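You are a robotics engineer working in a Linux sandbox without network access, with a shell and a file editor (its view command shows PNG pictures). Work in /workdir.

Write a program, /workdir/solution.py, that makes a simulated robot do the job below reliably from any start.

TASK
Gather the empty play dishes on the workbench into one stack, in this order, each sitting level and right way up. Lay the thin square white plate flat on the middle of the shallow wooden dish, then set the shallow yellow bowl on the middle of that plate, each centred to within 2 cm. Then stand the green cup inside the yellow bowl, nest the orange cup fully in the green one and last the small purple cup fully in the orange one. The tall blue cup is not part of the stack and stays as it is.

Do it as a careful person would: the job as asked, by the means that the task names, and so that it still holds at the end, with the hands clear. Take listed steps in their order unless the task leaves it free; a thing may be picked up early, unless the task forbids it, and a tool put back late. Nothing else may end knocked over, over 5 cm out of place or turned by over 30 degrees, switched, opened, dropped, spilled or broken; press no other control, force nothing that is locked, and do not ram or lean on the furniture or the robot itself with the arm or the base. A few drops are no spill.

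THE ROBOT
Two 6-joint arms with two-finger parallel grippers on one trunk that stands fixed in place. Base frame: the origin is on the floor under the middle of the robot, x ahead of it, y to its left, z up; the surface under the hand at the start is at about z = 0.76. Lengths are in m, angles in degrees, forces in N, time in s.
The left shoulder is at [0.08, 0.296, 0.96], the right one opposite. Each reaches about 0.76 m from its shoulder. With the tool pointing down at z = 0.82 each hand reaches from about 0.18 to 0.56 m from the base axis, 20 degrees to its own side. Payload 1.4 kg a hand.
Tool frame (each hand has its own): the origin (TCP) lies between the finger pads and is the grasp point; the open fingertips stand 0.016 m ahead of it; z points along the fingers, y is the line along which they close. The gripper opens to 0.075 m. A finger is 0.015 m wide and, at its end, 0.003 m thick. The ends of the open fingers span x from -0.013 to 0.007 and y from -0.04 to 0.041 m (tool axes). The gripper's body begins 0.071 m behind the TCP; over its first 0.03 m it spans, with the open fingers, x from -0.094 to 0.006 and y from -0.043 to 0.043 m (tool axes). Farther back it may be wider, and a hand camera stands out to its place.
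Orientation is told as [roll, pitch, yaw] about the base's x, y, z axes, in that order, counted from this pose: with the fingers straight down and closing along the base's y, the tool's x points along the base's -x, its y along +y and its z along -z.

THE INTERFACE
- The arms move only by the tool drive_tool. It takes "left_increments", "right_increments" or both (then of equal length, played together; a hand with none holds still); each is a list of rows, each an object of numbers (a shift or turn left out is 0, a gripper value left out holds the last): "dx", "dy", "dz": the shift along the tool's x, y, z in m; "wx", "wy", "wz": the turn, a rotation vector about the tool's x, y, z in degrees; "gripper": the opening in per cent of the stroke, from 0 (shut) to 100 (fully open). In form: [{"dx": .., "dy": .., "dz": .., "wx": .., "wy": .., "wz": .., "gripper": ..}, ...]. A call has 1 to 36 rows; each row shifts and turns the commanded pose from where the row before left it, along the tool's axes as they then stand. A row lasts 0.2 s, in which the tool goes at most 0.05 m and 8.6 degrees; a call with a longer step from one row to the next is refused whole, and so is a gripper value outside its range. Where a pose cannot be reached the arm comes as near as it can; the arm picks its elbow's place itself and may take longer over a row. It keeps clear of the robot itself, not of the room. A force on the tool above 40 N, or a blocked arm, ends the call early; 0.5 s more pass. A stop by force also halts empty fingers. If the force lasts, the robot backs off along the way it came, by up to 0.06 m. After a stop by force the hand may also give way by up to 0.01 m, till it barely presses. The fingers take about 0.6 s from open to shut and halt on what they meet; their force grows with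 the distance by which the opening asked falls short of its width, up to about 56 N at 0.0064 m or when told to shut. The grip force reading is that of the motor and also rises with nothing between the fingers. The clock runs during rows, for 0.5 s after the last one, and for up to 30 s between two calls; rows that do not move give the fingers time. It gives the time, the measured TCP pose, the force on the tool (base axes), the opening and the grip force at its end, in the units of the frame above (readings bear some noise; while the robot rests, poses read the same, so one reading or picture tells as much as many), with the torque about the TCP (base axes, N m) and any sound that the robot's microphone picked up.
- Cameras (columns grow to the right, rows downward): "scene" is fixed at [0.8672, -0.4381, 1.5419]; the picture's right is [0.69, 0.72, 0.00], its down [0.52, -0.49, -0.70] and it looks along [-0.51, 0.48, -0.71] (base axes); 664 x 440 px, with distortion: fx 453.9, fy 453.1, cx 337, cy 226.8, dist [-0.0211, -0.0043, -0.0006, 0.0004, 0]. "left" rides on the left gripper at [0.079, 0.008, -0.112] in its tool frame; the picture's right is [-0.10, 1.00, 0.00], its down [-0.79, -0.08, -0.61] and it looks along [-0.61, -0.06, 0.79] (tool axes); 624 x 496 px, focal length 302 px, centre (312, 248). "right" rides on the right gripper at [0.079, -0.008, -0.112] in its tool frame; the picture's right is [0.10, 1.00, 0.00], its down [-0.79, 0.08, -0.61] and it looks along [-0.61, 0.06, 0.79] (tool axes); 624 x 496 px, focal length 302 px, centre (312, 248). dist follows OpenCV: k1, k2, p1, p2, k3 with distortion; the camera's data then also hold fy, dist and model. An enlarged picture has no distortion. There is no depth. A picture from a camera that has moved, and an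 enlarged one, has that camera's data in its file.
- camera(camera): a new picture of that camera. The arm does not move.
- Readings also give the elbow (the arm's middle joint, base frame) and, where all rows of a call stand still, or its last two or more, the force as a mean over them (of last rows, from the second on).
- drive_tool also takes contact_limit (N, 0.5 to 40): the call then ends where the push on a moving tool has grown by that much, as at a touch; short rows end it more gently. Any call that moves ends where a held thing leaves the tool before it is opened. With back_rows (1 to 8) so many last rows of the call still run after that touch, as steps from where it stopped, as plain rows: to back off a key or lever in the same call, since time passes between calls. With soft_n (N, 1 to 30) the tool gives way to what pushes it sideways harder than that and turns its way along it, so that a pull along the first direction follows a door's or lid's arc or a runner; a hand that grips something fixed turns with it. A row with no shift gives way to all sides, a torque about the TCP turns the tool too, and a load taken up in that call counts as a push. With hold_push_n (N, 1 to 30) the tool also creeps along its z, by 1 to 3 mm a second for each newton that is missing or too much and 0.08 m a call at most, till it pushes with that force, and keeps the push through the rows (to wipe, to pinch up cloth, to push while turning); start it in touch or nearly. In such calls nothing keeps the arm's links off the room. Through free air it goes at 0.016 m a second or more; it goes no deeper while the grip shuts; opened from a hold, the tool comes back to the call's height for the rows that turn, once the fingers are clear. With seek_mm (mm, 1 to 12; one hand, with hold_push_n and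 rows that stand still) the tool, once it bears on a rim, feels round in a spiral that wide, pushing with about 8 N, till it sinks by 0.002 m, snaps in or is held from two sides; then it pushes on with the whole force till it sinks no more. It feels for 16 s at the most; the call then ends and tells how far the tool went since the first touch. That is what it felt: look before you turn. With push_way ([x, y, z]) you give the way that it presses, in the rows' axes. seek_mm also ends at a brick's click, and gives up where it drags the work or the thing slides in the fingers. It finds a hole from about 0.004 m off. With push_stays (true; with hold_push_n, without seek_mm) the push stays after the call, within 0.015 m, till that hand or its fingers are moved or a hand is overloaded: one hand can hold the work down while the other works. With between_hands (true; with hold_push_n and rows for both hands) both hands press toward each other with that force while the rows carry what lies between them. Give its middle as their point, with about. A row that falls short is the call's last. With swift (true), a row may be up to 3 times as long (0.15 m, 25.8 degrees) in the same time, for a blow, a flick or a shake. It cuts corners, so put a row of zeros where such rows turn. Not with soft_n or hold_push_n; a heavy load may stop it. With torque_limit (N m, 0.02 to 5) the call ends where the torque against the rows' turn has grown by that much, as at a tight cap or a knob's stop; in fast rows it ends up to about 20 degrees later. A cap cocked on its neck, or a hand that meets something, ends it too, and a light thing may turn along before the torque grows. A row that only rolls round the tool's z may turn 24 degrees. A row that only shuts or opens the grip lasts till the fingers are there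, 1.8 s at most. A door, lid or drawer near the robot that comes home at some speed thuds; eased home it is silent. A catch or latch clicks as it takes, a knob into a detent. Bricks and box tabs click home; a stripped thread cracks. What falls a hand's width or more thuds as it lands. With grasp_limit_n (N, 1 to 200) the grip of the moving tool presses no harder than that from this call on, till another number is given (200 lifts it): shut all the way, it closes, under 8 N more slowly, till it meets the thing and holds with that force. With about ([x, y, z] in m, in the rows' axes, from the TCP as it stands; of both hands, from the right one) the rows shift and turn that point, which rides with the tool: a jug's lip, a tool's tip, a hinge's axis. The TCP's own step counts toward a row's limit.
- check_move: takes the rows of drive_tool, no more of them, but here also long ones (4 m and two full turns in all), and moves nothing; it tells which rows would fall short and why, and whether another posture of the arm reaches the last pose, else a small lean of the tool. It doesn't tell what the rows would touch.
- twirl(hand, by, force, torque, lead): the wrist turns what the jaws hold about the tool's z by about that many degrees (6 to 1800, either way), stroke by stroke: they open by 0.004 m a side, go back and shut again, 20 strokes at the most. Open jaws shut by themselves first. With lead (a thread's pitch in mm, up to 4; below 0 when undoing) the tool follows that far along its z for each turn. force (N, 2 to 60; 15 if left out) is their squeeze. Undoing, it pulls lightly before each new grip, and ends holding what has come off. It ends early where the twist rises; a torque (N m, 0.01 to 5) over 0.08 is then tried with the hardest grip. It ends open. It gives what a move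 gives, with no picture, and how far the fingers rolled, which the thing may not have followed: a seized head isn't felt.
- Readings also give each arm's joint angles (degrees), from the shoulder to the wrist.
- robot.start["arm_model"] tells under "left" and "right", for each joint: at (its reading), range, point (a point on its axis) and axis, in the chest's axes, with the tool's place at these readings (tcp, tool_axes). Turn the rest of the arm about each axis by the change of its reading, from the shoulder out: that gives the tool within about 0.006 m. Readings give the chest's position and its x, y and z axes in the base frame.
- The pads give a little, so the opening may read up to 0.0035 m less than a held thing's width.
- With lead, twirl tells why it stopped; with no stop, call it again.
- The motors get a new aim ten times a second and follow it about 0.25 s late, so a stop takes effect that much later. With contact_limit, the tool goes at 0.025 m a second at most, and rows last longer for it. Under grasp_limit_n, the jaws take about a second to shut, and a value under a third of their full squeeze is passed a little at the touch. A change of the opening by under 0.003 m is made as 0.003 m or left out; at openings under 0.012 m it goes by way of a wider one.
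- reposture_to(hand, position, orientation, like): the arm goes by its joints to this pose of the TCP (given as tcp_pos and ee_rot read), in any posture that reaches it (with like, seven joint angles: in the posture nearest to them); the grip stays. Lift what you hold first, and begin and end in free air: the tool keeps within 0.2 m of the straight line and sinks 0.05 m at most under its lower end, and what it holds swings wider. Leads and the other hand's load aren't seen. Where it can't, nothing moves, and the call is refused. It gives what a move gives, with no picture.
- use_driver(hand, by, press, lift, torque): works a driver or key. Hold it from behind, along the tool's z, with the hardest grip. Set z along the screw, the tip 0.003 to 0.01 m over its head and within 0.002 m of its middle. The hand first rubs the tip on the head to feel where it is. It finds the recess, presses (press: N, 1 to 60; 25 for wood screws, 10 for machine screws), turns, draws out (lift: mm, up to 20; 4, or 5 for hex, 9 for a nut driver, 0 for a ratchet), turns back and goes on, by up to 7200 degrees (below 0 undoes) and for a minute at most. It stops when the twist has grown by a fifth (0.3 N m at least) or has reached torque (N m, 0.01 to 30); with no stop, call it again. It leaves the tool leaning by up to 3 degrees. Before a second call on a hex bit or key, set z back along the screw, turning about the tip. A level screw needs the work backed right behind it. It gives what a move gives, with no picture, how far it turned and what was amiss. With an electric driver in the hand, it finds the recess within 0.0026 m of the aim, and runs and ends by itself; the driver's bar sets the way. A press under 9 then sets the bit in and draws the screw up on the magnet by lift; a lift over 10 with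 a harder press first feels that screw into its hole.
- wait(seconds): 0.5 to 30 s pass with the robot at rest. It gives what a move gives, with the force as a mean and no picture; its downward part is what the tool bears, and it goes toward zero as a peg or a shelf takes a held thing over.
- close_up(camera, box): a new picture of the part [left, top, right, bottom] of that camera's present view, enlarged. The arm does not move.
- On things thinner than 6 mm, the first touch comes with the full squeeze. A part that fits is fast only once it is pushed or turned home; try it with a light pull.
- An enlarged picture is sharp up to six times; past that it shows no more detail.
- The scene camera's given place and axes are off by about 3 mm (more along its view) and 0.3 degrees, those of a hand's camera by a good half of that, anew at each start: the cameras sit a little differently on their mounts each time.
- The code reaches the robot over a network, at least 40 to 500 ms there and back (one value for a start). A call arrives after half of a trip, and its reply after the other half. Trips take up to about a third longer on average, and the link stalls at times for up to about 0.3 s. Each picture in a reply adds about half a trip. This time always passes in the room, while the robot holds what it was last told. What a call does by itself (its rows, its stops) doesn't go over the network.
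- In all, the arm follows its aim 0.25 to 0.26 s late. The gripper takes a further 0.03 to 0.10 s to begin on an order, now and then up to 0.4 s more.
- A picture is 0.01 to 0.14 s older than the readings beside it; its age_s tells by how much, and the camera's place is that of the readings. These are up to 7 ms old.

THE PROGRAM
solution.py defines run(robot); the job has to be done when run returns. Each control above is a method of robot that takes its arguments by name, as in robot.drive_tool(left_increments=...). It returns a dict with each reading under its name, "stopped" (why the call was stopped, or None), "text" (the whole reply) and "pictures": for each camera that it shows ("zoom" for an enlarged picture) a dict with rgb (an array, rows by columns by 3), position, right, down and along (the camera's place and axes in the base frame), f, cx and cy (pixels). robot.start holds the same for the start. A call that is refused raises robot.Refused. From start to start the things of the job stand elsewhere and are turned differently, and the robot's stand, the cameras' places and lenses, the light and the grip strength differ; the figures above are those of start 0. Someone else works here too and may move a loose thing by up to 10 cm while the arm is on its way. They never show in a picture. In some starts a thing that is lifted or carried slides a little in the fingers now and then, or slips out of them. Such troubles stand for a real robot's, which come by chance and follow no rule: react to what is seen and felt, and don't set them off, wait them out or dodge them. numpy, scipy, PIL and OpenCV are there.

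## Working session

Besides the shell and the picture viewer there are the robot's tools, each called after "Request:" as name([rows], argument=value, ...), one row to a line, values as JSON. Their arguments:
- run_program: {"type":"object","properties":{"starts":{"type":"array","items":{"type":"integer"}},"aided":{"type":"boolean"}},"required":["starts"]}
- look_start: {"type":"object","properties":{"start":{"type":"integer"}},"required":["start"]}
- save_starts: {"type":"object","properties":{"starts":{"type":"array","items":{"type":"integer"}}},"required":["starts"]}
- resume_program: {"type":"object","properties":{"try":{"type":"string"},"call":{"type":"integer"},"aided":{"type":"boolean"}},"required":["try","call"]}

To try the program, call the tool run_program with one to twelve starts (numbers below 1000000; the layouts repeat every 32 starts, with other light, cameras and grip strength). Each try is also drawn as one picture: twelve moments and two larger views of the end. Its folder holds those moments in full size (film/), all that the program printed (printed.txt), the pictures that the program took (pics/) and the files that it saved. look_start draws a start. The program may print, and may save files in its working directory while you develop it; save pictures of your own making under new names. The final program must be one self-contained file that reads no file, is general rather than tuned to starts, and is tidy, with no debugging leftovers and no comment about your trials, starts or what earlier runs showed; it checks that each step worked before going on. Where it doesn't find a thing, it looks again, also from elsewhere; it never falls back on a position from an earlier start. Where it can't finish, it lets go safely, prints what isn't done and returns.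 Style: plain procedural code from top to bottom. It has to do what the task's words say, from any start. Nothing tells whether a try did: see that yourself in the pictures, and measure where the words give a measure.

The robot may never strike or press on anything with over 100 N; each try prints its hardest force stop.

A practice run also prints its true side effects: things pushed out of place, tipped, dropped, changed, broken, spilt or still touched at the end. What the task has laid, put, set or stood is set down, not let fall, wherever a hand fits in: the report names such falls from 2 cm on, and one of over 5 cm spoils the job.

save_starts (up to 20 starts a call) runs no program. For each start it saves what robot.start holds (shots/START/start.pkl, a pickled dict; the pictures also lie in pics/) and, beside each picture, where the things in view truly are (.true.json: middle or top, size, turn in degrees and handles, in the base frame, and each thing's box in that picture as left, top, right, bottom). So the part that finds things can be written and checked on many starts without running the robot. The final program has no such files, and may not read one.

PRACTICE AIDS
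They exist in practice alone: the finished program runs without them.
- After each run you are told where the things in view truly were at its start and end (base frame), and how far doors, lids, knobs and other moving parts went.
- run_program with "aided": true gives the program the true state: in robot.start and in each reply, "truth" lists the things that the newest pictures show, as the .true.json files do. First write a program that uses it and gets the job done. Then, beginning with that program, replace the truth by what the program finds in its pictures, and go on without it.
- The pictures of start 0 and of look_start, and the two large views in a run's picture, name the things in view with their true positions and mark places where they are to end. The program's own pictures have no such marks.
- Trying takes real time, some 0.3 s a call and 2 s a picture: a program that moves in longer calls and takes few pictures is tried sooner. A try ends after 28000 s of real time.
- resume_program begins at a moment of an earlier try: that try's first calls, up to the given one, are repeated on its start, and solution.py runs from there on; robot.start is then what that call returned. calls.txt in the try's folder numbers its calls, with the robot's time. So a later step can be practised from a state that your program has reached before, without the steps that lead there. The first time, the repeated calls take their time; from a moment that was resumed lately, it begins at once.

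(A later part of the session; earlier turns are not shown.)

```bash
cd /workdir; cat dev/p3_arm.py; cat dev/hook.py; cat dev/st.sh dev/lg.sh dev/lq.sh dev/show.py dev/ed.py
```

```text
# ---------------------------------------------------------------- the arms

def joints_for(hand, p, R):
    """Joint angles for one or many tool poses; the arm comes out straight where it is too short."""
    x, z = R[..., 0], R[..., 2]
    wrist = p - HAND_OFFSET * x - HAND * z - SHOULDERS[hand]
    swing = np.arctan2(wrist[..., 1], wrist[..., 0])
    out = np.stack([np.cos(swing), np.sin(swing), 0 * swing], -1)
    pitch = np.arctan2(-(z * out).sum(-1), -z[..., 2]) + np.pi
    far = (wrist * out).sum(-1) - SHOULDER - WRIST * np.sin(pitch)
    high = wrist[..., 2] - WRIST * np.cos(pitch)
    cosine = (far ** 2 + high ** 2 - UPPER_ARM ** 2 - FOREARM ** 2) / (2 * UPPER_ARM * FOREARM)
    bend = np.arccos(np.clip(cosine, -1, np.cos(np.radians(LOWEST[2] - ELBOW_OFFSET))))
    lift = np.arctan2(far, high) - np.arctan2(FOREARM * np.sin(bend), UPPER_ARM + FOREARM * np.cos(bend))
    elbow = bend + np.radians(ELBOW_OFFSET)
    sway = np.arcsin(np.clip((z * np.cross(UP, out)).sum(-1), -1, 1))
    unrolled = np.cos(pitch)[..., None] * out - np.sin(pitch)[..., None] * UP
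    roll = np.arctan2((np.cross(unrolled, x) * z).sum(-1), (unrolled * x).sum(-1))
    return np.degrees(np.stack([swing, lift, elbow, pitch - lift - elbow, sway, roll], -1))


def arm_at(hand, joints):
    """The tool's pose at these joint angles, and the places of shoulder, elbow and the two wrist joints."""
    swing, lift, elbow, flex, sway, roll = np.moveaxis(np.radians(joints)[..., None], -2, 0)
    out = np.concatenate([np.cos(swing), np.sin(swing), 0 * swing], -1)

    def way(angle):
        return np.sin(angle) * out + np.cos(angle) * UP

    pitch = lift + elbow + flex
    links = np.cumsum([SHOULDERS[hand] + SHOULDER * out, UPPER_ARM * way(lift),
                       FOREARM * way(lift + elbow - np.radians(ELBOW_OFFSET)), WRIST * way(pitch)], 0)
    z = np.cos(sway) * way(pitch) + np.sin(sway) * np.cross(UP, out)
    x = np.cos(roll) * way(pitch + np.pi / 2) + np.sin(roll) * np.cross(z, way(pitch + np.pi / 2))
    return (links[3] + HAND_OFFSET * x + HAND * z, np.stack([x, np.cross(z, x), z], -1)), links


def arm_balls(hand, p, R, opening):
    """Centres and radii of balls that fill the fingers, the hand with its camera and the forearm."""
    finger = [(0.001, 0.0015, 0.011, 0.006), (-0.002, 0.0025, 0.0, 0.009), (-0.008, 0.004, -0.015, 0.014),
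              (-0.004, 0.008, -0.035, 0.012), (-0.028, 0.008, -0.035, 0.012), (-0.005, 0.011, -0.058, 0.014),
              (-0.035, 0.011, -0.058, 0.014), (-0.06, 0.011, -0.06, 0.014), (-0.082, 0.011, -0.068, 0.014)]
    balls = [(x, side * (opening / 2 + y), z, r) for side in (1, -1) for x, y, z, r in finger]
    balls += [(x, y, -0.09, 0.021) for x in (-0.075, -0.044, -0.013) for y in (-0.027, 0.027)]
    balls += [(-0.044, 0, -0.125, 0.036), (-0.044, 0, -0.166, 0.045),
              (0.01, 0, -0.125, 0.015), (0.045, 0, -0.125, 0.015), (0.085, 0, -0.12, 0.025)]
    balls = np.array(balls)
    _, elbow, wrist, _ = arm_at(hand, joints_for(hand, p, R))[1]
    forearm = [wrist + t * (elbow - wrist) for t in (0, 0.2, 0.4, 0.6, 0.8, 1)]
    centres = [p[..., None, :] + np.einsum("...ij,nj->...ni", R, balls[:, :3]), np.stack(forearm, -2)]
    return np.concatenate(centres, -2), np.r_[balls[:, 3], [0.045] * len(forearm)]


def gaps(job, centres, radii, ignore=()):
    """The least distance of these balls from the bench, the robot's stand, the box and the pieces."""
    solids = [(kind in ROUND, pose, corners(kind).max(0)) for kind, pose in job.things.items() if kind not in ignore]
    solids += [(False, upright(0.03, 0, BENCH), np.array([0.11, 0.445, 0.085]))]
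    solids += [(True, upright(x, y, BENCH), np.array([0.05, 0.05, 0.23])) for x, y, _ in SHOULDERS.values()]
    solids += [(False, *job.box)] if job.box else []
    nearest = centres[..., 2] - BENCH + 0.005
    for is_round, (p, R), size in solids:
        local = (centres - p) @ R
        if is_round:
            aside = np.maximum(np.linalg.norm(local[..., :2], axis=-1) - size[0], 0)
        else:
            aside = np.linalg.norm(np.maximum(abs(local[..., :2]) - size[:2], 0), axis=-1)
        nearest = np.minimum(nearest, np.hypot(aside, np.maximum(abs(local[..., 2] - size[2] / 2) - size[2] / 2, 0)))
    return (nearest - radii).min(-1)


def leeway(job, hand, pose):
    """How far each joint is from its stops at a tool pose: 0 at a stop, 1 or more at ease."""
    joints = joints_for(hand, *as_read(job, hand, pose))
    return np.minimum(joints - LOWEST, HIGHEST - joints) / [20, 20, 55, 24, 20, 25]


def effort(job, hand, pose, opening, ignore=()):
    """How awkward tool poses are: 0 for easy ones, 1000 or more for those that won't do.
    Ways of holding the hand that were already tried on the present piece count against them."""
    room = leeway(job, hand, pose)
    gap = gaps(job, *arm_balls(hand, *pose, opening), ignore)
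    strain = (np.clip(1 - room, 0, 1) ** 2 * [3, 3, 8, 6, 4, 3]).sum(-1) + 4 * np.clip(1 - gap / 0.035, 0, 1) ** 2
    strain += sum(np.exp(5 * ((pose[1] * R).sum((-1, -2)) - 3)) for R in job.tried[job.kind])
    return strain + 1000 * ((room < 0.12).any(-1) | (gap < 0.006))


def read_pose(job, hand):
    turned = Rotation.from_euler("xyz", job.now[hand + "_ee_rot"], degrees=True)
    return np.array(job.now[hand + "_tcp_pos"], float), turned.as_matrix() @ DOWN


def tool(job, hand):
    """The tool's pose: its reading, corrected by the error that the cameras last showed."""
    (p, R), (shift, lean) = read_pose(job, hand), job.error[hand]
    return p + shift, lean @ R


def as_read(job, hand, pose):
    """What the readings show when the tool truly is at this pose."""
    shift, lean = job.error[hand]
    return pose[0] - shift, lean.T @ pose[1]


def correct(job, hand, true_pose):
    p, R = read_pose(job, hand)
    job.error[hand] = true_pose[0] - p, true_pose[1] @ R.T


def send(job, hand, rows, **options):
    job.active = hand
    try:
        reply = job.robot.drive_tool(**{hand + "_increments": rows}, **options)
    except job.robot.Refused as refusal:
        raise Trouble(f"a move of the {hand} arm was refused: {refusal}") from refusal
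    job.now.update(reply)
    if reply["stopped"]:
        raise Trouble(f"the {hand} arm was stopped: {reply['stopped']}")


def drive(job, hand, poses, step, opening=None):
    """Move the tool through the poses in straight lines, by at most step in a row.  Friction leaves
    each joint behind its aim, so the aims lead the way by that much."""
    p, R = read_pose(job, hand)
    resting = joints_for(hand, p, R)
    aims = [resting + job.lead[hand]]
    for pose in poses:
        goal, facing = as_read(job, hand, pose)
        twist = rotvec_of(R.T @ facing)
        count = int(max(np.linalg.norm(goal - p) / step, np.linalg.norm(twist) / min(5 * step, 0.1))) + 1
        for t in np.arange(1, count + 1) / count:
            joints = joints_for(hand, p + t * (goal - p), R @ turn(t * twist))
            moving = abs(joints - resting) > 0.1
            job.lead[hand] = np.where(moving, FRICTION * np.sign(joints - resting), job.lead[hand])
            resting = np.where(moving, joints, resting)
            aims.append(joints + job.lead[hand])
        p, R = goal, facing
    way = list(zip(*arm_at(hand, np.array(aims))[0]))
    rows = []
    for before, after in zip(way, way[1:]):
        move, turned = compose(inverse(before), after)
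        values = np.r_[move, np.degrees(rotvec_of(turned))].tolist()
        rows.append(dict(zip(("dx", "dy", "dz", "wx", "wy", "wz"), values)))
    if opening is not None:
        rows[0]["gripper"] = 100 * opening / STROKE
    for first in range(0, len(rows), 35):
        last = min(first + 35, len(rows))
        send(job, hand, rows[first:last] + [{"dx": 0.0}])
        if np.linalg.norm(read_pose(job, hand)[0] - way[last][0]) > 0.04:
            raise Trouble(f"the {hand} arm cannot follow its way")


def reach(job, hand, pose, step=0.008, within=0.0015):
    """Go straight to a pose and make up for what the soft joints leave short."""
    if leeway(job, hand, pose).min() < 0.04:
        raise Trouble(f"the {hand} arm would come to its limits")
    for _ in range(5):
        p, R = tool(job, hand)
        if np.linalg.norm(p - pose[0]) < within and degrees_between(R, pose[1]) < 1.5:
            return
        drive(job, hand, [pose], step)
    if np.linalg.norm(tool(job, hand)[0] - pose[0]) > max(0.006, within):
        raise Trouble(f"the {hand} arm falls short of its aim")


def touch_down(job, hand):
    """Sink until the soft arm is held up by what it carries."""
    for _ in range(4):
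        goal = shifted(tool(job, hand), -0.009 * UP)
        drive(job, hand, [goal], 0.003)
        if tool(job, hand)[0][2] - goal[0][2] > 0.0045:
            job.lead[hand] = job.lead[hand] + joints_for(hand, *goal) - joints_for(hand, *tool(job, hand))
            return
    raise Trouble(f"the {hand} hand feels nothing under its load")


def grip(job, hand, *openings, force=200):
    rows = [{"gripper": 100 * opening / STROKE} for opening in openings]
    job.opening[hand] = openings[-1]
    send(job, hand, rows + [{"dx": 0.0}], grasp_limit_n=force)


def travel(job, hand, goal, opening=None):
    """Go to a pose along an even change of the joints, high enough to clear everything.
    A vessel in the hand stays level on the way."""
    shift, lean = job.error[hand]
    ends = read_pose(job, hand), as_read(job, hand, goal)
    first, last = (np.clip(joints_for(hand, *pose), LOWEST + 2, HIGHEST - 2) for pose in ends)
    count = int(max(abs(last - first).max() / 4, np.linalg.norm(ends[1][0] - ends[0][0]) / 0.015)) + 2
    p, R = arm_at(hand, np.linspace(first, last, count))[0]
    held = job.held if job.held is not None and job.held.hand == hand else None
    if held and held.kind != "plate":
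        R = np.array([levelling(S @ held.pose[1][:, 2], lean.T @ UP) @ S for S in R])
    width = max(job.now[hand + "_opening"], opening or 0)
    clearance = 0.025 if held else 0.045
    ways = []
    for height in np.arange(p[:, 2].min(), 1.05, 0.01).tolist() or [0]:
        joints = joints_for(hand, np.c_[p[:, :2], np.maximum(p[:, 2], height)], R)
        places, facings = arm_at(hand, np.clip(joints, LOWEST + 2, HIGHEST - 2))[0]
        way = places + shift, lean @ facings
        gap = gaps(job, *arm_balls(hand, *way, width))
        if held:
            load = way[0][:, None] + np.einsum("kij,nj->kni", way[1], placed(held.pose, corners(held.kind)))
            gap = np.minimum(gap, gaps(job, load, 0.0))
        ways.append((min(gap.min(), clearance), -height, way))
        if gap.min() >= clearance:
            break
    way = max(ways, key=lambda way: way[:2])[2]
    drive(job, hand, list(zip(*way)) + [goal], 0.018 if held else 0.025, opening)


def park(job, hand):
    """Take a hand up and to its own side, out of the way."""
    side = np.sign(SHOULDERS[hand][1])
    pose = arm_at(hand, np.array([side * 45.0, 0, 85, 70, 0, 0]))[0]
    if np.linalg.norm(tool(job, hand)[0] - pose[0]) > 0.04:
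        travel(job, hand, pose)


def make_room(job, hand):
    for other in SHOULDERS:
        if other != hand:
            park(job, other)


# ---------------------------------------------------------------- DEV HOOK
import pickle as _pk, os as _os, sys as _sys, traceback as _tb
np.set_printoptions(precision=1, suppress=True, linewidth=200)
_N = {'art tile':'plate','coin dish':'dish','bubble trough':'bowl','big nesting cup':'green','middle nesting cup':'orange','small nesting cup':'purple','plastic cup':'blue'}
_S = SimpleNamespace(job=None, n=0, log=[], calls=0, T={}, sum=[])
_print = print
def print(*a, **k):
    t = ' '.join(map(str, a))
    if t.startswith(('Trying', 'Could', 'Trace', 'The ', 'Not ', 'SUM')): _S.sum.append(f"{_S.job.now['clock']:.0f}s v{_S.n} " + t[-400:])
    with open('log.txt', 'a') as f: f.write(t + '\n')
_drive = drive
def drive(job, hand, poses, step, opening=None):
    _S.goal = poses[-1]
    _drive(job, hand, poses, step, opening)
_fit, _begin, _send, _run, _correct, _make_view = fit, begin, send, run, correct, make_view
def begin(robot):
    _S.job = _begin(robot); return _S.job
def make_view(picture, gain):
    v = _make_view(picture, gain); _S.n += 1; v['n'] = _S.n; v['gain'] = gain
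    for t in _S.job.now.get('truth', []):
        if t['name'] in _N: _S.T[_N[t['name']]] = t
    cv2.imwrite(f'v{_S.n:03d}.jpg', picture['rgb'][..., ::-1], [cv2.IMWRITE_JPEG_QUALITY, 97])
    v['pic'] = {k: x for k, x in picture.items() if k != 'rgb'}
    return v
def fit(view, kind, prior, spread, others=(), start=None):
    r = _fit(view, kind, prior, spread, others, start)
    (p, R), a, s = r
    f = _sys._getframe(1)
    while f.f_code.co_name in ('<genexpr>', '<listcomp>', 'best_fit'): f = f.f_back
    by = f.f_code.co_name
    line = f"  v{view['n']:03d} {by[:10]:10s} {kind:6s} a {a:.2f} s {s:.2f} dp {(p - prior[0]) * 1000} dr {np.degrees(rotvec_of(R @ prior[1].T))}"
    if kind in _S.T:
        t = _S.T[kind]; c = p + R[:, 2] * corners(kind)[:, 2].max() / 2
        line += f" | true {np.array(t['centre']) * 1000} tilt {t['tilt']} err {(c - t['centre']) * 1000}"
    print(line)
    _S.log.append(dict(n=view['n'], kind=kind, prior=prior, spread=spread, others=list(others), start=start, result=r, pic=view['pic'], gain=view['gain'],
                       pos=view['pos'], axes=view['axes'], free=np.packbits(view['free'] > 0.5), T=dict(_S.T), by=by))
    return r
def correct(job, hand, pose):
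    _correct(job, hand, pose); print(f"     error {hand} {job.error[hand][0] * 1000} {np.degrees(rotvec_of(job.error[hand][1]))}")
def send(job, hand, rows, **options):
    try: _send(job, hand, rows, **options)
    finally:
        n = job.now; f = _sys._getframe(1); name = "send"
        while f.f_code.co_name in ('drive', 'reach', 'travel', 'grip', 'touch_down', 'release', 'let_go'): name = f.f_code.co_name; f = f.f_back
        print(f"{n['clock']:6.1f} {f.f_code.co_name}:{name} {hand[0]} rows {len(rows)} at {tool(job, hand)[0] * 1000} miss {(tool(job, hand)[0] - _S.goal[0]) * 1000} F {np.array(n[hand + '_contact_force'])} open {n[hand + '_opening'] * 1000:.1f} gf {n[hand + '_gripper_force']} q {np.round(joints_for(hand, *read_pose(job, hand))).astype(int)}",
              n['text'][:200].replace('\n', ' ') if n['stopped'] or 'reach' in n['text'] else '')
def run(robot):
    try: _run(robot)
    except Exception: print(_tb.format_exc())
    _print(*_S.sum, sep='\n')
    _pk.dump(_S.log, open('fits.pkl', 'wb'))
def DBG(job):
    scene_view(job, job.things['dish'][0] + 0.02 * UP); t = _S.T['plate']
    print('SEAT dbg', (np.array(t['centre']) - _S.T['dish']['centre']) * 1000, t['tilt'], t['yaw'])
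def DBG2(job):
    line = []
    for k in stacked(job):
        if support_of(k) not in job.things or k not in _S.T: continue
        p, R = compose(inverse(seat_of(job, k)), job.things[k]); t = _S.T[k]
        line.append(f"{k[:2]} {np.hypot(*p[:2]) * 1000:.0f}/{np.hypot(*(np.array(t['centre']) - _S.T[support_of(k)]['centre'])[:2]) * 1000:.0f}mm {tilt_of(job.things[k][1]):.0f}/{t['tilt']}d" + (f" z{p[2]*1000:.0f}" if k in NESTED else ''))
    if line: print('SEAT', ' | '.join(line))
def DBG3(job, trouble):
    if 'stopped' in str(trouble):
        job.now.update(job.robot.wait(seconds=1)); scene_view(job); hand_view(job, job.active); t = _S.T.get(job.kind)
        print('SUM state', job.kind, job.now[job.active + '_opening'], tool(job, job.active)[0] * 1000, t['centre'], t['tilt'])
DBG4 = print
#!/bin/bash
# st.sh run-number : short summary of each start
for d in /workdir/runs/$1_*; do echo "== $(basename $d) $(grep -o '^ *[0-9]*\.[0-9] ' $d/log.txt | tail -1)"; grep -h "^SEAT dbg" $d/log.txt | cut -c10- | sed 's/  */ /g' | tr '\n' ';'; echo; grep -h "^SEAT [lp]" $d/log.txt | cut -c6- | sed 's/  */ /g; s/\(\.[0-9]\)[0-9]*/\1/g' | awk '/^level/{print} !/^level/{n=split($0,a,"|"); printf "%s%s\n", (n>1?a[n-1]"|":""), a[n]; last=$0} END{print "END " last}'; done
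#!/bin/bash
# lg.sh run from to  (clock range)
awk -v a=$2 -v b=$3 '$1 ~ /^[0-9]+\.[0-9]$/ {t=$1+0} t>=a && t<=b' /workdir/runs/$1*/log.txt | grep -v 'still_ther\|pick_out' | sed 's/  */ /g; s/\[ /[/g; s/ \]/]/g; s/ gf [0-9.]*//' | cut -c1-175
#!/bin/bash
/workdir/dev/lg.sh "$@" | awk '{k=$1 $2 $3; if (k!=p || $1 !~ /^v/) print; p=k}'
import sys,pickle,glob
for f in ('p1_head','p2_vision'): exec(open(f'/workdir/dev/{f}.py').read())
def rebuild(run,e):
    pic=dict(e['pic']); pic['rgb']=cv2.imread(f"{run}/v{e['n']:03d}.jpg")[...,::-1].copy()
    v=make_view(pic,e['gain']); v['pos']=e['pos']; v['axes']=e['axes']
    v['free']=np.unpackbits(e['free'])[:v['free'].size].reshape(v['free'].shape).astype(np.float32)
    return v
def draw(v,k,pose,img,others=(),col=None):
    try: P,N,W,w,s=outline(v,k,pose,others)
    except Exception: return
    for (x,y),ww in zip(project(v,P),W):
        cv2.circle(img,(int(x*16),int(y*16)),10,col or ((255,0,255) if ww else (0,255,255)),-1,cv2.LINE_AA,4)
def canvas(v,n):
    img=(np.clip(v['image'],0,1)**0.8*255).astype(np.uint8).copy()
    cs,_=cv2.findContours((v['free']<0.5).astype(np.uint8),cv2.RETR_LIST,cv2.CHAIN_APPROX_SIMPLE); cv2.drawContours(img,cs,-1,(255,60,60),1)
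    cv2.putText(img,str(n),(5,25),0,0.8,(255,255,255),2); return img
def save(tiles,name='/tmp/a.png',cols=3):
    H=max(t.shape[0] for t in tiles); W=max(t.shape[1] for t in tiles)
    tiles=[np.pad(t,((0,H-t.shape[0]),(0,W-t.shape[1]),(0,0))) for t in tiles]
    cols=min(cols,len(tiles)); tiles+=[tiles[0]*0]*(-len(tiles)%cols)
    cv2.imwrite(name,np.vstack([np.hstack(tiles[i:i+cols]) for i in range(0,len(tiles),cols)])[...,::-1])
if __name__=='__main__':
    run=glob.glob(f'/workdir/runs/{sys.argv[1]}*')[0]; log=pickle.load(open(run+'/fits.pkl','rb')); tiles=[]
    for n in map(int,sys.argv[2:]):
        es=[e for e in log if e['n']==n]
        if not es:
            img=cv2.imread(f"{run}/v{n:03d}.jpg")[...,::-1].copy(); cv2.putText(img,str(n),(5,25),0,0.8,(255,255,255),2); tiles.append(img); continue
        v=rebuild(run,es[0]); img=canvas(v,n)
        for k in set(e['kind'] for e in es):
            e=max([e for e in es if e['kind']==k],key=lambda e:e['result'][1]); draw(v,k,e['result'][0],img,e['others'])
        tiles.append(img)
    save(tiles)
def sub(f,a,b,n=1):
    s=open(f).read(); assert s.count(a)>=1,(f,a); open(f,'w').write(s.replace(a,b,n))
def func(f,name,new):
    """replace a whole top-level function"""
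    import re
    s=open(f).read(); m=re.search(r'^def %s\(.*?(?=^\S|\Z)'%name,s[0:],re.S|re.M)
    a=s.index('def %s('%name); m=re.search(r'\n\n\n(?=\S)',s[a:]); b=a+m.start()+1 if m else len(s)
    open(f,'w').write(s[:a]+new.strip('\n')+'\n'+s[b:] if new else s[:a]+s[b+2:])
```

```bash
cd /workdir; cat dev/p2_vision.py
```

```text
# ---------------------------------------------------------------- pictures

def colour_gain(picture, otherwise):
    """Gains of the colour channels that give the bench's wood its usual colour."""
    image = cv2.blur(picture["rgb"].astype(np.float32) / 255, (5, 5))
    wood = (abs(cv2.cvtColor(image, cv2.COLOR_RGB2HSV) - [31, 0.54, 0.58]) < [8, 0.16, 0.33]).all(2)
    if wood.mean() < 0.08:
        return otherwise
    return WOOD / np.median(image[wood] / image[wood][:, :1], 0)


def make_view(picture, gain):
    """A picture as a colour-balanced pinhole view."""
    rgb, f = picture["rgb"], picture["f"]
    if "dist" in picture:
        lens = np.array([[f, 0, picture["cx"]], [0, picture.get("fy", f), picture["cy"]], [0, 0, 1]])
        ideal = np.array([[f, 0, picture["cx"]], [0, f, picture["cy"]], [0, 0, 1]])
        rgb = cv2.undistort(rgb, lens, np.array(picture["dist"], float), None, ideal)
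    image = cv2.GaussianBlur((rgb * gain / 255).astype(np.float32), (0, 0), 0.8)
    axes = np.array([picture["right"], picture["down"], picture["along"]], float)
    return {"pos": np.array(picture["position"], float), "axes": Rotation.from_matrix(axes).as_matrix(),
            "f": f, "centre": np.array([picture["cx"], picture["cy"]]) - 0.5, "image": image,
            "hsv": cv2.cvtColor(image, cv2.COLOR_RGB2HSV), "free": np.ones(image.shape[:2], np.float32)}


def project(view, points):
    local = (points - view["pos"]) @ view["axes"].T
    return view["centre"] + view["f"] * local[..., :2] / np.maximum(local[..., 2:], 0.01)


def sample(image, pixels):
    """Interpolated image values at an array of pixels; zero outside the picture."""
    grid = pixels.reshape(-1, pixels.shape[-2], 2).astype(np.float32)
    values = cv2.remap(image, grid[..., 0], grid[..., 1], cv2.INTER_LINEAR)
    return values.reshape(pixels.shape[:-1] + image.shape[2:])


def colour_mask(view, kind):
    hue, saturation, value = cv2.split(view["hsv"])
    if kind == "plate":
        pale = saturation < np.clip(0.7 - 0.55 * value, 0.33, 0.44)
        mask = pale & (value > 0.2) & ((saturation < 0.15) | (hue < 90))
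    else:
        low, high, least = HUES[kind]
        off = abs((hue - (low + high) / 2 + 180) % 360 - 180)
        mask = (off < (high - low) / 2) & (saturation > least) & (value > 0.03)
    return mask.astype(np.float32)


def face_mask(view, pose):
    """What has the very colour that the middle of the plate's face shows."""
    spots = placed(pose, np.vstack([0.01 * ring(8), 0.02 * ring(16)]))
    colour = np.median(sample(view["image"], project(view, spots[None]))[0], 0)
    return (abs(view["image"] - colour).max(2) < 0.1 * colour.max()).astype(np.float32)


def hidden(view, points, others):
    """Which points lie behind one of the other pieces, given as (kind, pose), or deep in the
    bowl, whose glow changes their colour."""
    result = np.zeros(len(points), bool)
    for kind, (p, R) in others:
        start, ray = (points - p) @ R, (view["pos"] - points) @ R
        if kind == "plate":
            t = (PLATE_THICK / 2 - start[:, 2]) / (ray[:, 2] + 1e-9)
            hit = start + t[:, None] * ray
            result |= (t > 0.005) & (t < 1) & (abs(hit[:, :2]).max(1) < PLATE_HALF + 0.003)
        elif kind in ROUND:
            rim, foot, height = ROUND[kind]
            flare = (rim - foot) / height
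            radius = foot + 0.0005 + flare * start[:, 2]
            a = (ray[:, :2] ** 2).sum(1) - (flare * ray[:, 2]) ** 2 + 1e-12
            b = (start[:, :2] * ray[:, :2]).sum(1) - radius * flare * ray[:, 2]
            square = b * b - a * ((start[:, :2] ** 2).sum(1) - radius ** 2)
            for sign in (1, -1):
                t = (-b + sign * np.sqrt(np.maximum(square, 0))) / a
                z = start[:, 2] + t * ray[:, 2]
                result |= (square > 0) & (t > 0) & (t < 1) & (z > -0.001) & (z < height + 0.001)
            floor = start - start[:, 2:] / (ray[:, 2:] + 1e-9) * ray
            result |= (start[:, 2] < -0.003) & (ray[:, 2] > 0) & (np.hypot(*floor[:, :2].T) < foot)
            if kind == "bowl":
                result |= (abs(start[:, 2] - 0.016) < 0.014) & (np.hypot(*start[:, :2].T) < radius + 0.003)
    return result


def outline(view, kind, pose, others, top_only=False):
    """Visible sample points on a piece's edges, with their outward directions in the picture,
    the width in pixels of the bright rim band (zero on the silhouette) and their weights."""
    local = corners(kind)
    n = len(local) // 2
    points = placed(pose, local[:n] if top_only else local)
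    hull = cv2.convexHull(project(view, points).astype(np.float32), returnPoints=False)[:, 0]
    pairs = [] if kind == "dish" else list(zip(hull, np.roll(hull, -1)))
    edges = [(points[a], points[b], 0.0, 1.0 if kind == "plate" or max(a, b) < n else 0.4) for a, b in pairs]
    if kind != "plate" and (view["pos"] - points[0]) @ pose[1][:, 2] > 0.01:
        band = 0.0035 if kind == "dish" else WALL
        middle = points if kind == "dish" else placed(pose, local - WALL / 2 * np.vstack([ring(n), ring(n)]))
        edges += [(middle[a], middle[(a + 1) % n], band, 1.0) for a in range(n)
                  if (a, (a + 1) % n) not in pairs and ((a + 1) % n, a) not in pairs]
    rows = []
    for a, b, band, weight in edges:
        along = np.diff(project(view, np.array([a, b])), axis=0)[0]
        count = int(np.clip(np.linalg.norm(along) / 4, 1, 60))
        normal = unit(np.array([along[1], -along[0]]))
        across = band * unit(np.cross(b - a, pose[1][:, 2]))
        width = abs((project(view, a + across) - project(view, a)) @ normal)
        for t in (np.arange(count) + 0.5) / count:
            rows.append([*(a + t * (b - a)), *normal, max(width, 1.5) if band else 0, weight, weight / (1 + count / 10)])
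    rows = np.array(rows)
    seen = sample(view["free"], project(view, rows[None, :, :3]))[0] > 0.99
    rows = rows[seen & ~hidden(view, rows[:, :3], others)]
    return rows[:, :3], rows[:, 3:5], rows[:, 5], rows[:, 6:].T, len(rows) / len(seen)


def find_edges(view, mask, pixels, normals, widths, reach, by_colour):
    """How far along its normal each sample's edge lies, and whether one was found."""
    steps = np.arange(-reach, reach + 0.01, 0.5)

    def profile(image, shift):
        offsets = steps[None, :] + np.reshape(shift, (-1, 1))
        return sample(image, pixels[:, None] + offsets[..., None] * normals[:, None])

    image = view["image"]
    inside = sum(profile(mask, -k) for k in (1.5, 3, 4.5)) / 3
    outside = sum(profile(mask, k) for k in (1.5, 3, 4.5)) / 3
    if by_colour:
        score = inside - outside - 0.3
    else:
        before, after = profile(image, -0.9), profile(image, 0.9)
        change = np.linalg.norm(after - before, axis=2) / (np.linalg.norm(after + before, axis=2) + 0.1)
        belongs = np.maximum(inside, profile(mask, -8))
        score = 4 * np.sqrt(change) * (belongs > 0.3) * (1 - 0.5 * outside) - 0.4
    light = np.log(image.sum(2) + 0.08)
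    side = widths / 2 + 1.2
    crest = (profile(light, -widths / 5) + profile(light, widths / 5)) / 2
    falls = np.array([crest - profile(light, -side), crest - profile(light, side)])
    ridge = np.sqrt(np.maximum(falls, 0)).sum(0) * (profile(mask, 0) + inside + outside > 0.5) - 0.22
    score = np.where(widths[:, None] > 0, ridge, score)
    score = cv2.GaussianBlur(score, (5, 1), 1.0, borderType=cv2.BORDER_REPLICATE)
    best = np.argmax(score * (1 - 0.4 * (steps / reach) ** 2), 1)
    rows, at = np.arange(len(pixels)), np.clip(best, 1, len(steps) - 2)
    left, peak, right = score[rows, at - 1], score[rows, at], score[rows, at + 1]
    shift = np.clip((right - left) / np.maximum(2 * (2 * peak - left - right), 1e-6), -1, 1)
    return steps[at] + 0.5 * shift, (peak > 0) & (best == at)


def refine(view, mask, kind, pose, prior, spread, others, stages, top_only=False):
    """Fit a pose to the picture's edges.  spread holds the six deviations (base axes) expected
    from the prior pose.  Returns the pose, the share of edge points that agree and the share seen."""
    p, R = pose
    agree = seen = 0.0
    for reach, by_colour in stages:
        points, normals, widths, (weights, trust), seen = outline(view, kind, (p, R), others, top_only)
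        if len(points) < 10:
            return (p, R), 0.0, seen
        offsets, found = find_edges(view, mask, project(view, points), normals, widths, reach, by_colour)
        local = (points - view["pos"]) @ view["axes"].T
        depth = local[:, 2:]
        slope = (np.c_[normals, -(normals * local[:, :2]).sum(1) / depth[:, 0]] * view["f"] / depth) @ view["axes"]
        jacobian = np.c_[slope, np.cross(points - p, slope), widths == 0]
        drift = np.r_[p - prior[0], rotvec_of(R @ prior[1].T), 0]
        step = np.zeros(7)
        for scale in (1, 0.5, 0.3, 0.25, 0.25):
            w = found * trust / (1 + ((offsets - jacobian @ step) / max(0.6, scale * reach)) ** 2)
            normal = jacobian.T @ (jacobian * w[:, None]) + np.diag(spread ** -2.0)
            step = np.linalg.solve(normal, jacobian.T @ (w * offsets) - drift / spread ** 2)
        p, R = p + step[:3], turn(step[3:6]) @ R
        misfit = (offsets - jacobian @ step) / max(1.2, 0.0007 * view["f"] / depth.mean())
        agree = np.average(found / (1 + misfit ** 4), weights=weights)
    return (p, R), agree, seen


def agreement(result):
    return result[1]


def fit(view, kind, prior, spread, others=(), start=None):
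    """The pose of a piece near the prior (or near start), with the two shares of refine."""
    shift, rise, lean, spin = spread
    spread = np.array([shift, shift, rise, *np.radians([lean, lean, spin]), 0.4])
    start, mask = start or prior, colour_mask(view, kind)
    size = view["f"] / np.linalg.norm(start[0] - view["pos"])
    reach = float(np.clip(round(0.007 * size), 4, 22))
    coarse = [(reach, True), (reach, True), (max(4, reach // 2), True), (max(4, reach // 3), True)]
    fine = [(max(3, reach // 3), False), (3, False), (3, False), (2.5, False)]
    pose = refine(view, mask, kind, start, prior, spread, others, coarse)[0]
    results = []
    for phase in np.arange(3) * 2 * np.pi / 3 / SIDES[kind] if kind in ROUND else [0.0]:
        spun = turn(phase * UP)
        results.append(refine(view, mask, kind, (pose[0], pose[1] @ spun), (prior[0], prior[1] @ spun),
                              spread, others, fine))
    from_above = unit(view["pos"] - pose[0]) @ pose[1][:, 2] > 0.35
    if kind == "plate" and from_above and rise < 0.005:
        results.append(refine(view, mask, kind, pose, prior, spread, others, fine, top_only=True))
    elif kind == "plate" and from_above:
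        face = mask * face_mask(view, pose)
        pose = refine(view, face, kind, start, prior, spread, others, coarse, top_only=True)[0]
        results.append(refine(view, face, kind, pose, prior, spread, others, fine))
    return max(results, key=agreement)


def best_fit(view, kind, prior, spread, others, starts):
    return max((fit(view, kind, prior, spread, others, start) for start in [prior] + starts), key=agreement)


def best_of(scores, poses, count, apart=0.03):
    """The best few poses that lie well apart."""
    picks = []
    places = np.array([pose[0] for pose in poses])
    scores = np.array(scores, float)
    while len(picks) < count and scores.max() > 0:
        i = scores.argmax()
        picks.append((poses[i], scores[i]))
        scores[np.linalg.norm(places - places[i], axis=1) < apart] = 0
    return picks


def search_colour(view, kind, z, area, rotations, count):
    """Places at height z within area (x, x, y, y) where a piece's silhouette matches its colour."""
    mask = colour_mask(view, kind) * view["free"]
    local = corners(kind)
    x, y = np.meshgrid(np.arange(area[0], area[1], 0.004), np.arange(area[2], area[3], 0.004))
    grid = np.stack([x, y, z + 0 * x], -1)
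    filled = sample(cv2.blur(mask, (9, 9)), project(view, grid + rotations[0] @ local.mean(0)))
    grid = grid[filled > 0.15][:30000]
    if not len(grid):
        return []
    scores = []
    for R in rotations:
        pixels = project(view, grid[:, None] + local @ R.T)
        centre = pixels.mean(1, keepdims=True)
        if kind == "plate":
            rim = np.concatenate([pixels[:, :4] * t + np.roll(pixels[:, :4], 1, 1) * (1 - t)
                                  for t in (0, 0.25, 0.5, 0.75)], 1)
        else:
            rim = np.take_along_axis(pixels, np.argmax(pixels @ ring(14)[:, :2].T, 1)[..., None], 1)
        rings = ((0.4, 0.3), (0.7, 0.35), (0.88, 0.35), (1.15, -0.5), (1.35, -0.5))
        scores.append(sum(w * sample(mask, centre + k * (rim - centre)).mean(1) for k, w in rings))
    poses = [(p, rotations[i]) for p, i in zip(grid, np.argmax(scores, 0))]
    return best_of(np.max(scores, 0), poses, count)


def search_across(view, group, others, reach, count):
    """Poses for the first of a group of pieces, (kind, pose), that shift the group's outlines onto
    their colours: as if the pieces had been shifted, and as if the camera had been turned."""
    p, R = group[0][1]
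    distance = np.linalg.norm(p - view["pos"])
    ray = (p - view["pos"]) / distance
    across = unit(np.cross(ray, view["axes"][1]))
    a, b = np.meshgrid(*[np.arange(-reach, reach, 0.002)] * 2)
    shifts = a.reshape(-1, 1) * across + b.reshape(-1, 1) * np.cross(ray, across)
    turns = turn(np.cross(ray, shifts) / distance)
    scores = np.zeros(len(shifts))
    for kind, pose in group:
        points, normals, widths, _, _ = outline(view, kind, pose, [other for other in others if other[0] != kind])
        if (widths == 0).any():
            mask = cv2.blur(colour_mask(view, kind), (3, 3))
            pixels = project(view, view["pos"] + np.einsum("kij,nj->kni", turns, points[widths == 0] - view["pos"]))
            step = 0.003 * view["f"] / distance * normals[widths == 0]
            contrast = (sample(mask, pixels - step) - sample(mask, pixels + step)) * sample(view["free"], pixels)
            scores += contrast.sum(1) / (len(points) + 30)
    picks = best_of(scores, list(zip(p + shifts, turns @ R)), count, 0.008)
    return [pose for pose, _ in picks] + [(pose[0], R) for pose, _ in picks[:1]]


def search_dish(view, area, count):
    """Places on the bench where four bright ridges on wood form the dish's square."""
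    cell = 0.002
    x, y = np.meshgrid(np.arange(area[0] - 0.1, area[1] + 0.1, cell), np.arange(area[2] - 0.1, area[3] + 0.1, cell))
    pixels = project(view, np.stack([x, y, BENCH + DISH_HEIGHT + 0 * x], -1))
    light = np.log(sample(cv2.GaussianBlur(view["image"].sum(2), (0, 0), 0.5), pixels) + 0.08)
    light = cv2.GaussianBlur(light, (0, 0), 0.8)
    wood = cv2.erode(sample(colour_mask(view, "dish") * view["free"], pixels), np.ones((3, 3)))
    xx, xy, yy = (cv2.Sobel(light, cv2.CV_32F, i, 2 - i) / 4 for i in (2, 1, 0))
    yaws = np.radians(np.arange(0, 90, 3))
    scores = []
    for yaw in yaws:
        sides = []
        for k in range(4):
            c, s = np.cos(yaw + k * np.pi / 2), np.sin(yaw + k * np.pi / 2)
            ridge = np.clip(-(c * c * xx + 2 * c * s * xy + s * s * yy) / 0.025, -0.2, 1) * wood
            total = np.zeros_like(ridge)
            for t in np.linspace(-0.045, 0.045, 12):
                dx, dy = round((DISH_RIM * c - t * s) / cell), round((DISH_RIM * s + t * c) / cell)
                total += np.roll(ridge, (-dy, -dx), (0, 1))
            sides.append(total / 12)
        scores.append(np.sort(sides, 0)[:3].mean(0))
    score, yaw = np.max(scores, 0), yaws[np.argmax(scores, 0)]
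    keep = (score > 0.1) & (score == cv2.dilate(score, np.ones((5, 5))))
    keep &= (x > area[0]) & (x < area[1]) & (y > area[2]) & (y < area[3])
    poses = [upright(a, b, BENCH, c) for a, b, c in zip(x[keep], y[keep], yaw[keep])]
    return best_of(score[keep], poses, count) if poses else []


def search(view, kind, z, area, count=1):
    """Candidate poses, with scores, of a piece that stands level at height z."""
    if kind == "dish":
        return search_dish(view, area, count)
    yaws = np.radians(np.arange(0, 90, 10)) if kind == "plate" else [0.0]
    return search_colour(view, kind, z, area, [turn(yaw * UP) for yaw in yaws], count)


def find_box(view, near):
    """The teal box next to a place, as a block (pose, half sizes), or None."""
    mask = cv2.morphologyEx(colour_mask(view, "box") * (1 - colour_mask(view, "green")),
                            cv2.MORPH_CLOSE, np.ones((7, 7)))
    x, y = np.meshgrid(near[0] + np.arange(-0.32, 0.32, 0.01), near[1] + np.arange(-0.32, 0.32, 0.01))
    top = sample(mask, project(view, np.stack([x, y, BENCH + BOX_HEIGHT + 0 * x], -1))) > 0.5
    count, labels = cv2.connectedComponents(cv2.morphologyEx(top.astype(np.uint8), cv2.MORPH_OPEN, np.ones((5, 5))))
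    parts = [np.stack([x[labels == i], y[labels == i]], 1) for i in range(1, count)]
    if not parts:
        return None
    part = max(parts, key=lambda part: len(part) / np.linalg.norm(part.mean(0) - near[:2]) ** 2)
    middle, size, angle = cv2.minAreaRect(part.astype(np.float32))
    return upright(*middle, BENCH, np.radians(angle)), np.r_[np.array(size) / 2 + 0.015, BOX_HEIGHT]
```

```bash
cd /workdir; dev/lq.sh 032_start31 300 440 | cut -c1-170 | head -150
```

```text
 303.6 stack_vessel:travel r rows 12 at [594.9 -48.7 906.] miss [-0.1 1.6 1.9] F [-0.2 0.1 2.] open 46.2 q [25 46 65 24 -1 1] 
 v054 check_hold orange a 0.89 s 0.76 dp [-0.4 -0.3 -0.4] dr [-0.2 0. 0.] | true [598. -47. 876.] tilt 2 err [-4.6 -2.9 3.6]
 v054 sight green a 0.95 s 0.50 dp [-4.9 -3.6 3.2] dr [-1.2 0.7 22.6] | true [594. -53. 807.] tilt 1 err [-3.3 -0.6 2.3]
 error right [-2.8 1.2 -1.5] [0.3 -1.8 0.]
 306.2 stack_vessel:reach r rows 2 at [594.3 -50.6 895.3] miss [-0.9 -0.4 -3.2] F [-7.4 -2.6 -1.7] open 46.2 q [25 47 65 26 -1 1] 
 307.6 stack_vessel:reach r rows 2 at [596. -51.1 897.8] miss [0.8 -0.9 -0.7] F [-8.2 -3.8 -2.2] open 46.2 q [25 47 64 26 -2 1] 
 v055 check_hold orange a 0.98 s 0.77 dp [-0.4 -0. 0.4] dr [-0.2 -0. 0.] | true [597. -52. 871.] tilt 3 err [-2.7 -0.3 0.8]
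 v055 sight green a 0.94 s 0.51 dp [-1.5 -0.1 0.5] dr [-0.9 -0.3 22.5] | true [594. -53. 807.] tilt 1 err [-0.4 2.7 -0.4]
 error right [-2.3 0.9 -2.1] [0.4 -2.3 0.]
 310.2 stack_vessel:reach r rows 2 at [596.2 -50. 896.7] miss [1. 0.3 4.5] F [-0.4 -0.1 2.] open 46.2 q [25 47 64 26 -1 2] 
 311.6 stack_vessel:reach r rows 2 at [595.9 -51.5 891.9] miss [0.7 -1.2 -0.3] F [0.3 -0.1 1.5] open 46.2 q [25 48 64 26 -1 1] 
 314.0 stack_vessel:drive r rows 7 at [594. -49.9 865.4] miss [-1.5 0. 1.2] F [-1. -0.5 0.5] open 46.2 q [25 49 68 21 -1 2] 
 v056 check_hold orange a 0.91 s 0.48 dp [-1. -0.3 0.2] dr [-0.3 0. 7.2] | true [595. -52. 839.] tilt 3 err [-3.5 0.8 0.4]
 v056 sight green a 0.97 s 0.49 dp [-1.2 0.7 -0.3] dr [-0.8 -1.1 21.2] | true [594. -53. 807.] tilt 1 err [-0.5 3.4 -1.3]
 error right [-0.5 0.2 -1.8] [0.4 -1.9 0.]
 317.4 stack_vessel:reach r rows 6 at [596.6 -49. 842.3] miss [0.3 0.2 -0.9] F [0.5 -0.7 1.3] open 46.2 q [25 50 71 16 -1 2] 
 v057 check_hold orange a 0.90 s 0.31 dp [-0.4 -0.6 0.2] dr [-0.6 -0.3 14.3] | true [597. -52. 816.] tilt 3 err [-2.3 1.6 0.3]
 v057 sight green a 0.90 s 0.46 dp [-0.7 -0.9 1.3] dr [-1.7 0.2 19.6] | true [595. -53. 807.] tilt 2 err [-0.5 2.4 0.3]
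 error right [-0.6 -0.2 -3.1] [1.6 -2.7 0.]
 v058 check_hold orange a 0.94 s 0.28 dp [0.2 -0.6 -0.1] dr [-0.8 -0.5 13.] | true [596. -52. 816.] tilt 3 err [-0.6 1.7 -1.3]
 v058 sight green a 0.89 s 0.44 dp [-0.7 -0. -0.1] dr [-0.1 0.3 3.3] | true [595. -53. 807.] tilt 2 err [-0.6 2.7 -1.1]
 error right [-0.4 -0.2 -2.9] [1.6 -3.1 0.]
 321.5 stack_vessel:reach r rows 4 at [597. -49. 836.1] miss [0.3 -0.1 -0.2] F [-5.9 -3.9 0.] open 46.2 q [26 52 69 19 -2 1] 
 323.3 stack_vessel:let_go r rows 2 at [598.4 -47.9 836.8] miss [1.7 1. 0.5] F [-4.8 -2.3 0.] open 26.2 q [26 52 68 19 -2 1] 
 325.4 stack_vessel:let_go r rows 6 at [597.5 -48.3 872.] miss [-0.9 -0.4 -4.8] F [0.7 -0.6 -1.8] open 26.2 q [26 50 64 25 -2 1] 
 333.6 park:travel r rows 36 at [387.8 -497.7 1043.5] miss [101.5 28.6 -25.3] F [3.9 -1.6 2.3] open 26.2 q [-30 10 79 63 -3 1] 
 336.5 park:travel r rows 10 at [284.6 -526.4 1070.5] miss [-1.7 -0.1 1.7] F [2.4 -1.6 3.2] open 26.2 q [-43 1 83 72 -3 0] 
 v060 measure green a 0.95 s 0.71 dp [0.7 1.7 0.3] dr [-2.1 2.6 22.7] | true [595. -53. 807.] tilt 4 err [1.3 3.8 -0.8]
 v060 measure orange a 0.97 s 0.74 dp [1.5 0.8 7.7] dr [-4.5 4.3 0.4] | true [596. -52. 809.] tilt 4 err [2.4 4.8 6.9]
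SEAT pl 6/6mm 0/0d | bo 5/4mm 0/0d | gr 2/1mm 1/4d | or 2/1mm 3/4d z8
 348.2 take_vessel:travel r rows 36 at [456.6 -57. 905.] miss [130.6 -158.1 51.4] F [1.4 -0.3 2.2] open 16.1 q [36 20 104 16 -17 17] 
 351.8 take_vessel:travel r rows 13 at [328.5 103. 856.] miss [2.5 1.9 2.4] F [0.8 1.3 1.] open 16.1 q [62 27 110 -1 -22 22] 
 v061 sight purple a 0.98 s 1.00 dp [-2. 4.4 1.7] dr [3.8 -2.2 0.] | true [374. 127. 786.] tilt 0 err [-2.9 6. 1.6]
 error right [5.2 1.7 -1.2] [-2.2 -0.9 0.1]
 355.2 take_vessel:reach r rows 5 at [375.1 133. 836.9] miss [-1.4 1.2 1.6] F [-0.2 -0.7 0.8] open 16.1 q [59 36 105 -11 -20 19] 
 v062 sight purple a 0.91 s 1.00 dp [3.5 -1.5 1.] dr [0.1 0.1 18.4] | true [374. 127. 786.] tilt 0 err [3.7 1.7 1.]
 error right [1.5 3.4 -2.2] [-2.3 -1.1 0.1]
 358.1 take_vessel:reach r rows 5 at [375.9 130.1 805.7] miss [-0.7 -1.7 -1.6] F [0. -0.1 2.] open 16.1 q [58 40 106 -15 -20 19] 
 359.4 take_vessel:reach r rows 2 at [377.5 132.3 807.] miss [0.9 0.5 -0.3] F [-2.2 -3.7 2.] open 16.1 q [58 40 105 -15 -20 19] 
 v063 sight purple a 1.00 s 0.82 dp [-1.1 -0.6 -0.1] dr [-0. -0.1 15.1] | true [374. 126. 786.] tilt 0 err [-1.1 3.7 -0.1]
 error right [2.7 3.9 -2.1] [-2.2 -1. 0.1]
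 361.8 take_vessel:reach r rows 2 at [377.4 132. 806.7] miss [0.8 0.2 -0.7] F [1.6 3.1 -2.8] open 16.1 q [58 40 106 -15 -20 19] 
 363.1 spread_fingers:grip r rows 2 at [377.7 131.5 807.9] miss [1.1 -0.3 0.5] F [2.8 4.2 -1.4] open 26.2 q [58 40 106 -16 -20 19] 
 365.3 spread_fingers:grip r rows 2 at [379.6 132.5 809.5] miss [3. 0.7 2.1] F [1.2 0.7 0.2] open 30.1 q [58 40 106 -16 -20 19] 
 366.8 spread_fingers:grip r rows 2 at [380.3 133.4 810.9] miss [3.7 1.6 3.5] F [-0.3 0.7 0.4] open 32.9 q [58 40 106 -17 -20 19] 
 368.3 spread_fingers:grip r rows 2 at [380.8 134.3 812.3] miss [4.2 2.5 4.9] F [-0.6 -0.7 1.] open 35.3 q [58 40 106 -17 -20 19] 
 370.6 spread_fingers:grip r rows 3 at [380.4 133.8 811.9] miss [3.8 2. 4.5] F [0.3 -0.9 0.8] open 33.9 q [58 40 106 -17 -20 19] 
 372.6 take_vessel:drive r rows 5 at [377. 129.6 829.6] miss [-3.4 -4.2 -7.3] F [0.6 -0.2 -2.9] open 35.0 q [58 37 105 -11 -20 19] 
 v064 check_hold purple a 1.00 s 0.84 dp [6. 0.8 0.2] dr [-1. -0.9 10.3] | true [377. 122. 803.] tilt 2 err [-1.2 4.8 1.]
 377.5 stack_vessel:travel r rows 16 at [496.4 4.3 915.7] miss [-0.3 1.1 0.9] F [-0.1 1. -2.6] open 35.3 q [36 25 102 1 -8 12] 
 v065 check_hold purple a 1.00 s 0.85 dp [0.5 0. -0.3] dr [-0.2 -0.5 0.1] | true [493. 1. 889.] tilt 1 err [1.8 2. 0.8]
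 v065 sight orange a 0.93 s 0.51 dp [0.7 -1.1 -4.] dr [-0.5 -1.4 6.2] | true [596. -52. 809.] tilt 4 err [2.3 4.1 3.1]
 error right [6.1 3.7 5.4] [-1.6 0.7 0.]
 382.6 stack_vessel:travel r rows 12 at [600.8 -44. 912.1] miss [-0.7 0.3 2.2] F [0. 0.4 2.2] open 35.3 q [25 38 85 2 -1 4] 
 v066 check_hold purple a 0.95 s 0.86 dp [0.1 -0.6 -0.1] dr [-0.6 -0.2 22.2] | true [595. -47. 878.] tilt 2 err [4.1 1.1 8.3]
 v066 sight orange a 0.87 s 0.45 dp [1.2 -3.8 0.9] dr [-0.1 0.8 -4.8] | true [596. -52. 809.] tilt 4 err [4.2 1.1 8.]
 error right [2.8 7.8 4.5] [-1.7 -0.2 0.1]
 385.4 stack_vessel:reach r rows 3 at [600.1 -44.3 899.1] miss [-1.4 -0.3 -4.9] F [-5.5 -1.5 -0.8] open 35.3 q [24 40 84 3 0 4] 
 386.7 stack_vessel:reach r rows 2 at [602.4 -44.1 903.4] miss [0.9 -0.1 -0.6] F [0.8 1. -2.2] open 35.3 q [24 40 83 3 0 4] 
 v067 check_hold purple a 0.97 s 0.85 dp [0.6 0.2 0.3] dr [-0.4 -0.6 14.] | true [599. -51. 870.] tilt 1 err [1.9 5.4 7.8]
 v067 sight orange a 0.87 s 0.44 dp [-0.3 -0. 1.4] dr [0.8 0.9 21.] | true [596. -52. 809.] tilt 4 err [2.2 4.9 8.5]
 error right [2.9 7.7 3.1] [-1.7 -0.3 0.1]
 389.2 stack_vessel:reach r rows 2 at [603.2 -45.1 899.] miss [1.8 -0.8 1.4] F [-1.8 0.2 -0.1] open 35.3 q [24 40 84 2 0 4] 
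 390.6 stack_vessel:reach r rows 2 at [599.3 -44.2 896.1] miss [-2.1 0.1 -1.5] F [-4.1 -1.8 -0.1] open 35.3 q [24 40 84 3 0 5] 
 392.0 stack_vessel:reach r rows 2 at [602.7 -44.5 898.8] miss [1.3 -0.2 1.2] F [-4.6 -1.2 0.2] open 35.3 q [24 40 84 3 0 4] 
 394.5 stack_vessel:drive r rows 7 at [600.9 -45.5 876.6] miss [-0.1 -0.8 3.] F [0.2 0.2 1.4] open 35.3 q [24 42 86 -2 0 4] 
 v068 check_hold purple a 0.94 s 0.45 dp [-0.1 -0.4 0.] dr [-0.6 0.2 15.1] | true [598. -53. 845.] tilt 1 err [1.1 5.7 6.2]
 v068 sight orange a 0.87 s 0.36 dp [-0. 0.6 -1.7] dr [0. 0.1 3.3] | true [596. -52. 809.] tilt 4 err [2.4 5.5 5.4]
 error right [3. 6.9 4.8] [-1.6 -0.3 0.]
 398.0 stack_vessel:reach r rows 7 at [601. -44.7 852.3] miss [0.8 0.9 -0.4] F [0. -0.3 1.5] open 35.3 q [24 45 88 -5 0 5] 
 v069 check_hold purple a 0.84 s 0.17 dp [0.5 -2.6 0.5] dr [-3. -1.2 16.1] | true [598. -52. 819.] tilt 0 err [0.9 4.5 8.2]
Trying again: the purple is not in the fingers.
 400.6 back_off:grip r rows 2 at [600.9 -44.8 852.1] miss [0.7 0.8 -0.6] F [-0.2 -0.2 1.9] open 35.3 q [24 45 88 -5 0 5] 
 403.5 back_off:drive r rows 9 at [599.3 -43.9 907.5] miss [-1.5 0.1 -4.6] F [-0.7 -0.5 -1.9] open 35.3 q [25 39 84 3 0 5] 
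 410.0 back_off:travel r rows 28 at [382.3 134.5 851.3] miss [1.9 0.7 4.4] F [0.5 0. 2.4] open 37.4 q [58 35 105 -12 -21 18] 
 v071 measure green a 0.93 s 0.59 dp [0.8 1.5 0.3] dr [-0.4 -1.6 22.7] | true [595. -54. 807.] tilt 3 err [0.7 3.6 -0.7]
 v071 measure orange a 0.94 s 0.73 dp [0.9 1.1 6.8] dr [-0.5 -0.9 18.5] | true [595. -53. 808.] tilt 3 err [2.1 5. 6.9]
SEAT pl 6/6mm 0/0d | bo 4/3mm 0/0d | gr 2/1mm 1/3d | or 1/1mm 3/3d z7
 418.0 stack_vessel:travel r rows 19 at [483.9 -56.4 912.9] miss [-0.2 -0. -0.7] F [0. 0.3 -1.8] open 37.4 q [22 20 112 -2 26 -16] 
 v072 check_hold purple a 0.04 s 0.82 dp [-3.9 1.4 -0.7] dr [-0.5 -0.9 13.5] | true [525. 34. 788.] tilt 86 err [-46. -91. 98.6]
Trying again: the purple is not in the fingers.
 421.4 back_off:grip r rows 2 at [484.1 -56.4 913.3] miss [0. -0. -0.3] F [0.1 0.9 -2.1] open 37.4 q [22 20 112 -2 26 -16] 
 429.7 park:travel r rows 36 at [316.2 -517.9 1060.3] miss [29.8 8.5 -8.5] F [0.1 0.6 -2.5] open 37.4 q [-43 3 85 67 3 -2] 
 431.5 park:travel r rows 4 at [289.9 -525.5 1071.1] miss [3.5 0.9 2.3] F [0.3 1.4 -2.6] open 37.4 q [-46 2 83 71 1 -1] 
 v074 measure green a 0.95 s 0.62 dp [1. 1.5 0.4] dr [-0.4 -0.1 22.3] | true [595. -54. 807.] tilt 3 err [0.9 3.6 -0.6]
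 v074 measure orange a 0.96 s 0.73 dp [0.8 1.2 7.] dr [-0.1 -0.1 0.4] | true [595. -53. 808.] tilt 3 err [2.3 5.2 7.3]
SEAT pl 6/6mm 0/0d | bo 4/3mm 0/0d | gr 2/1mm 1/3d | or 1/1mm 3/3d z7
```

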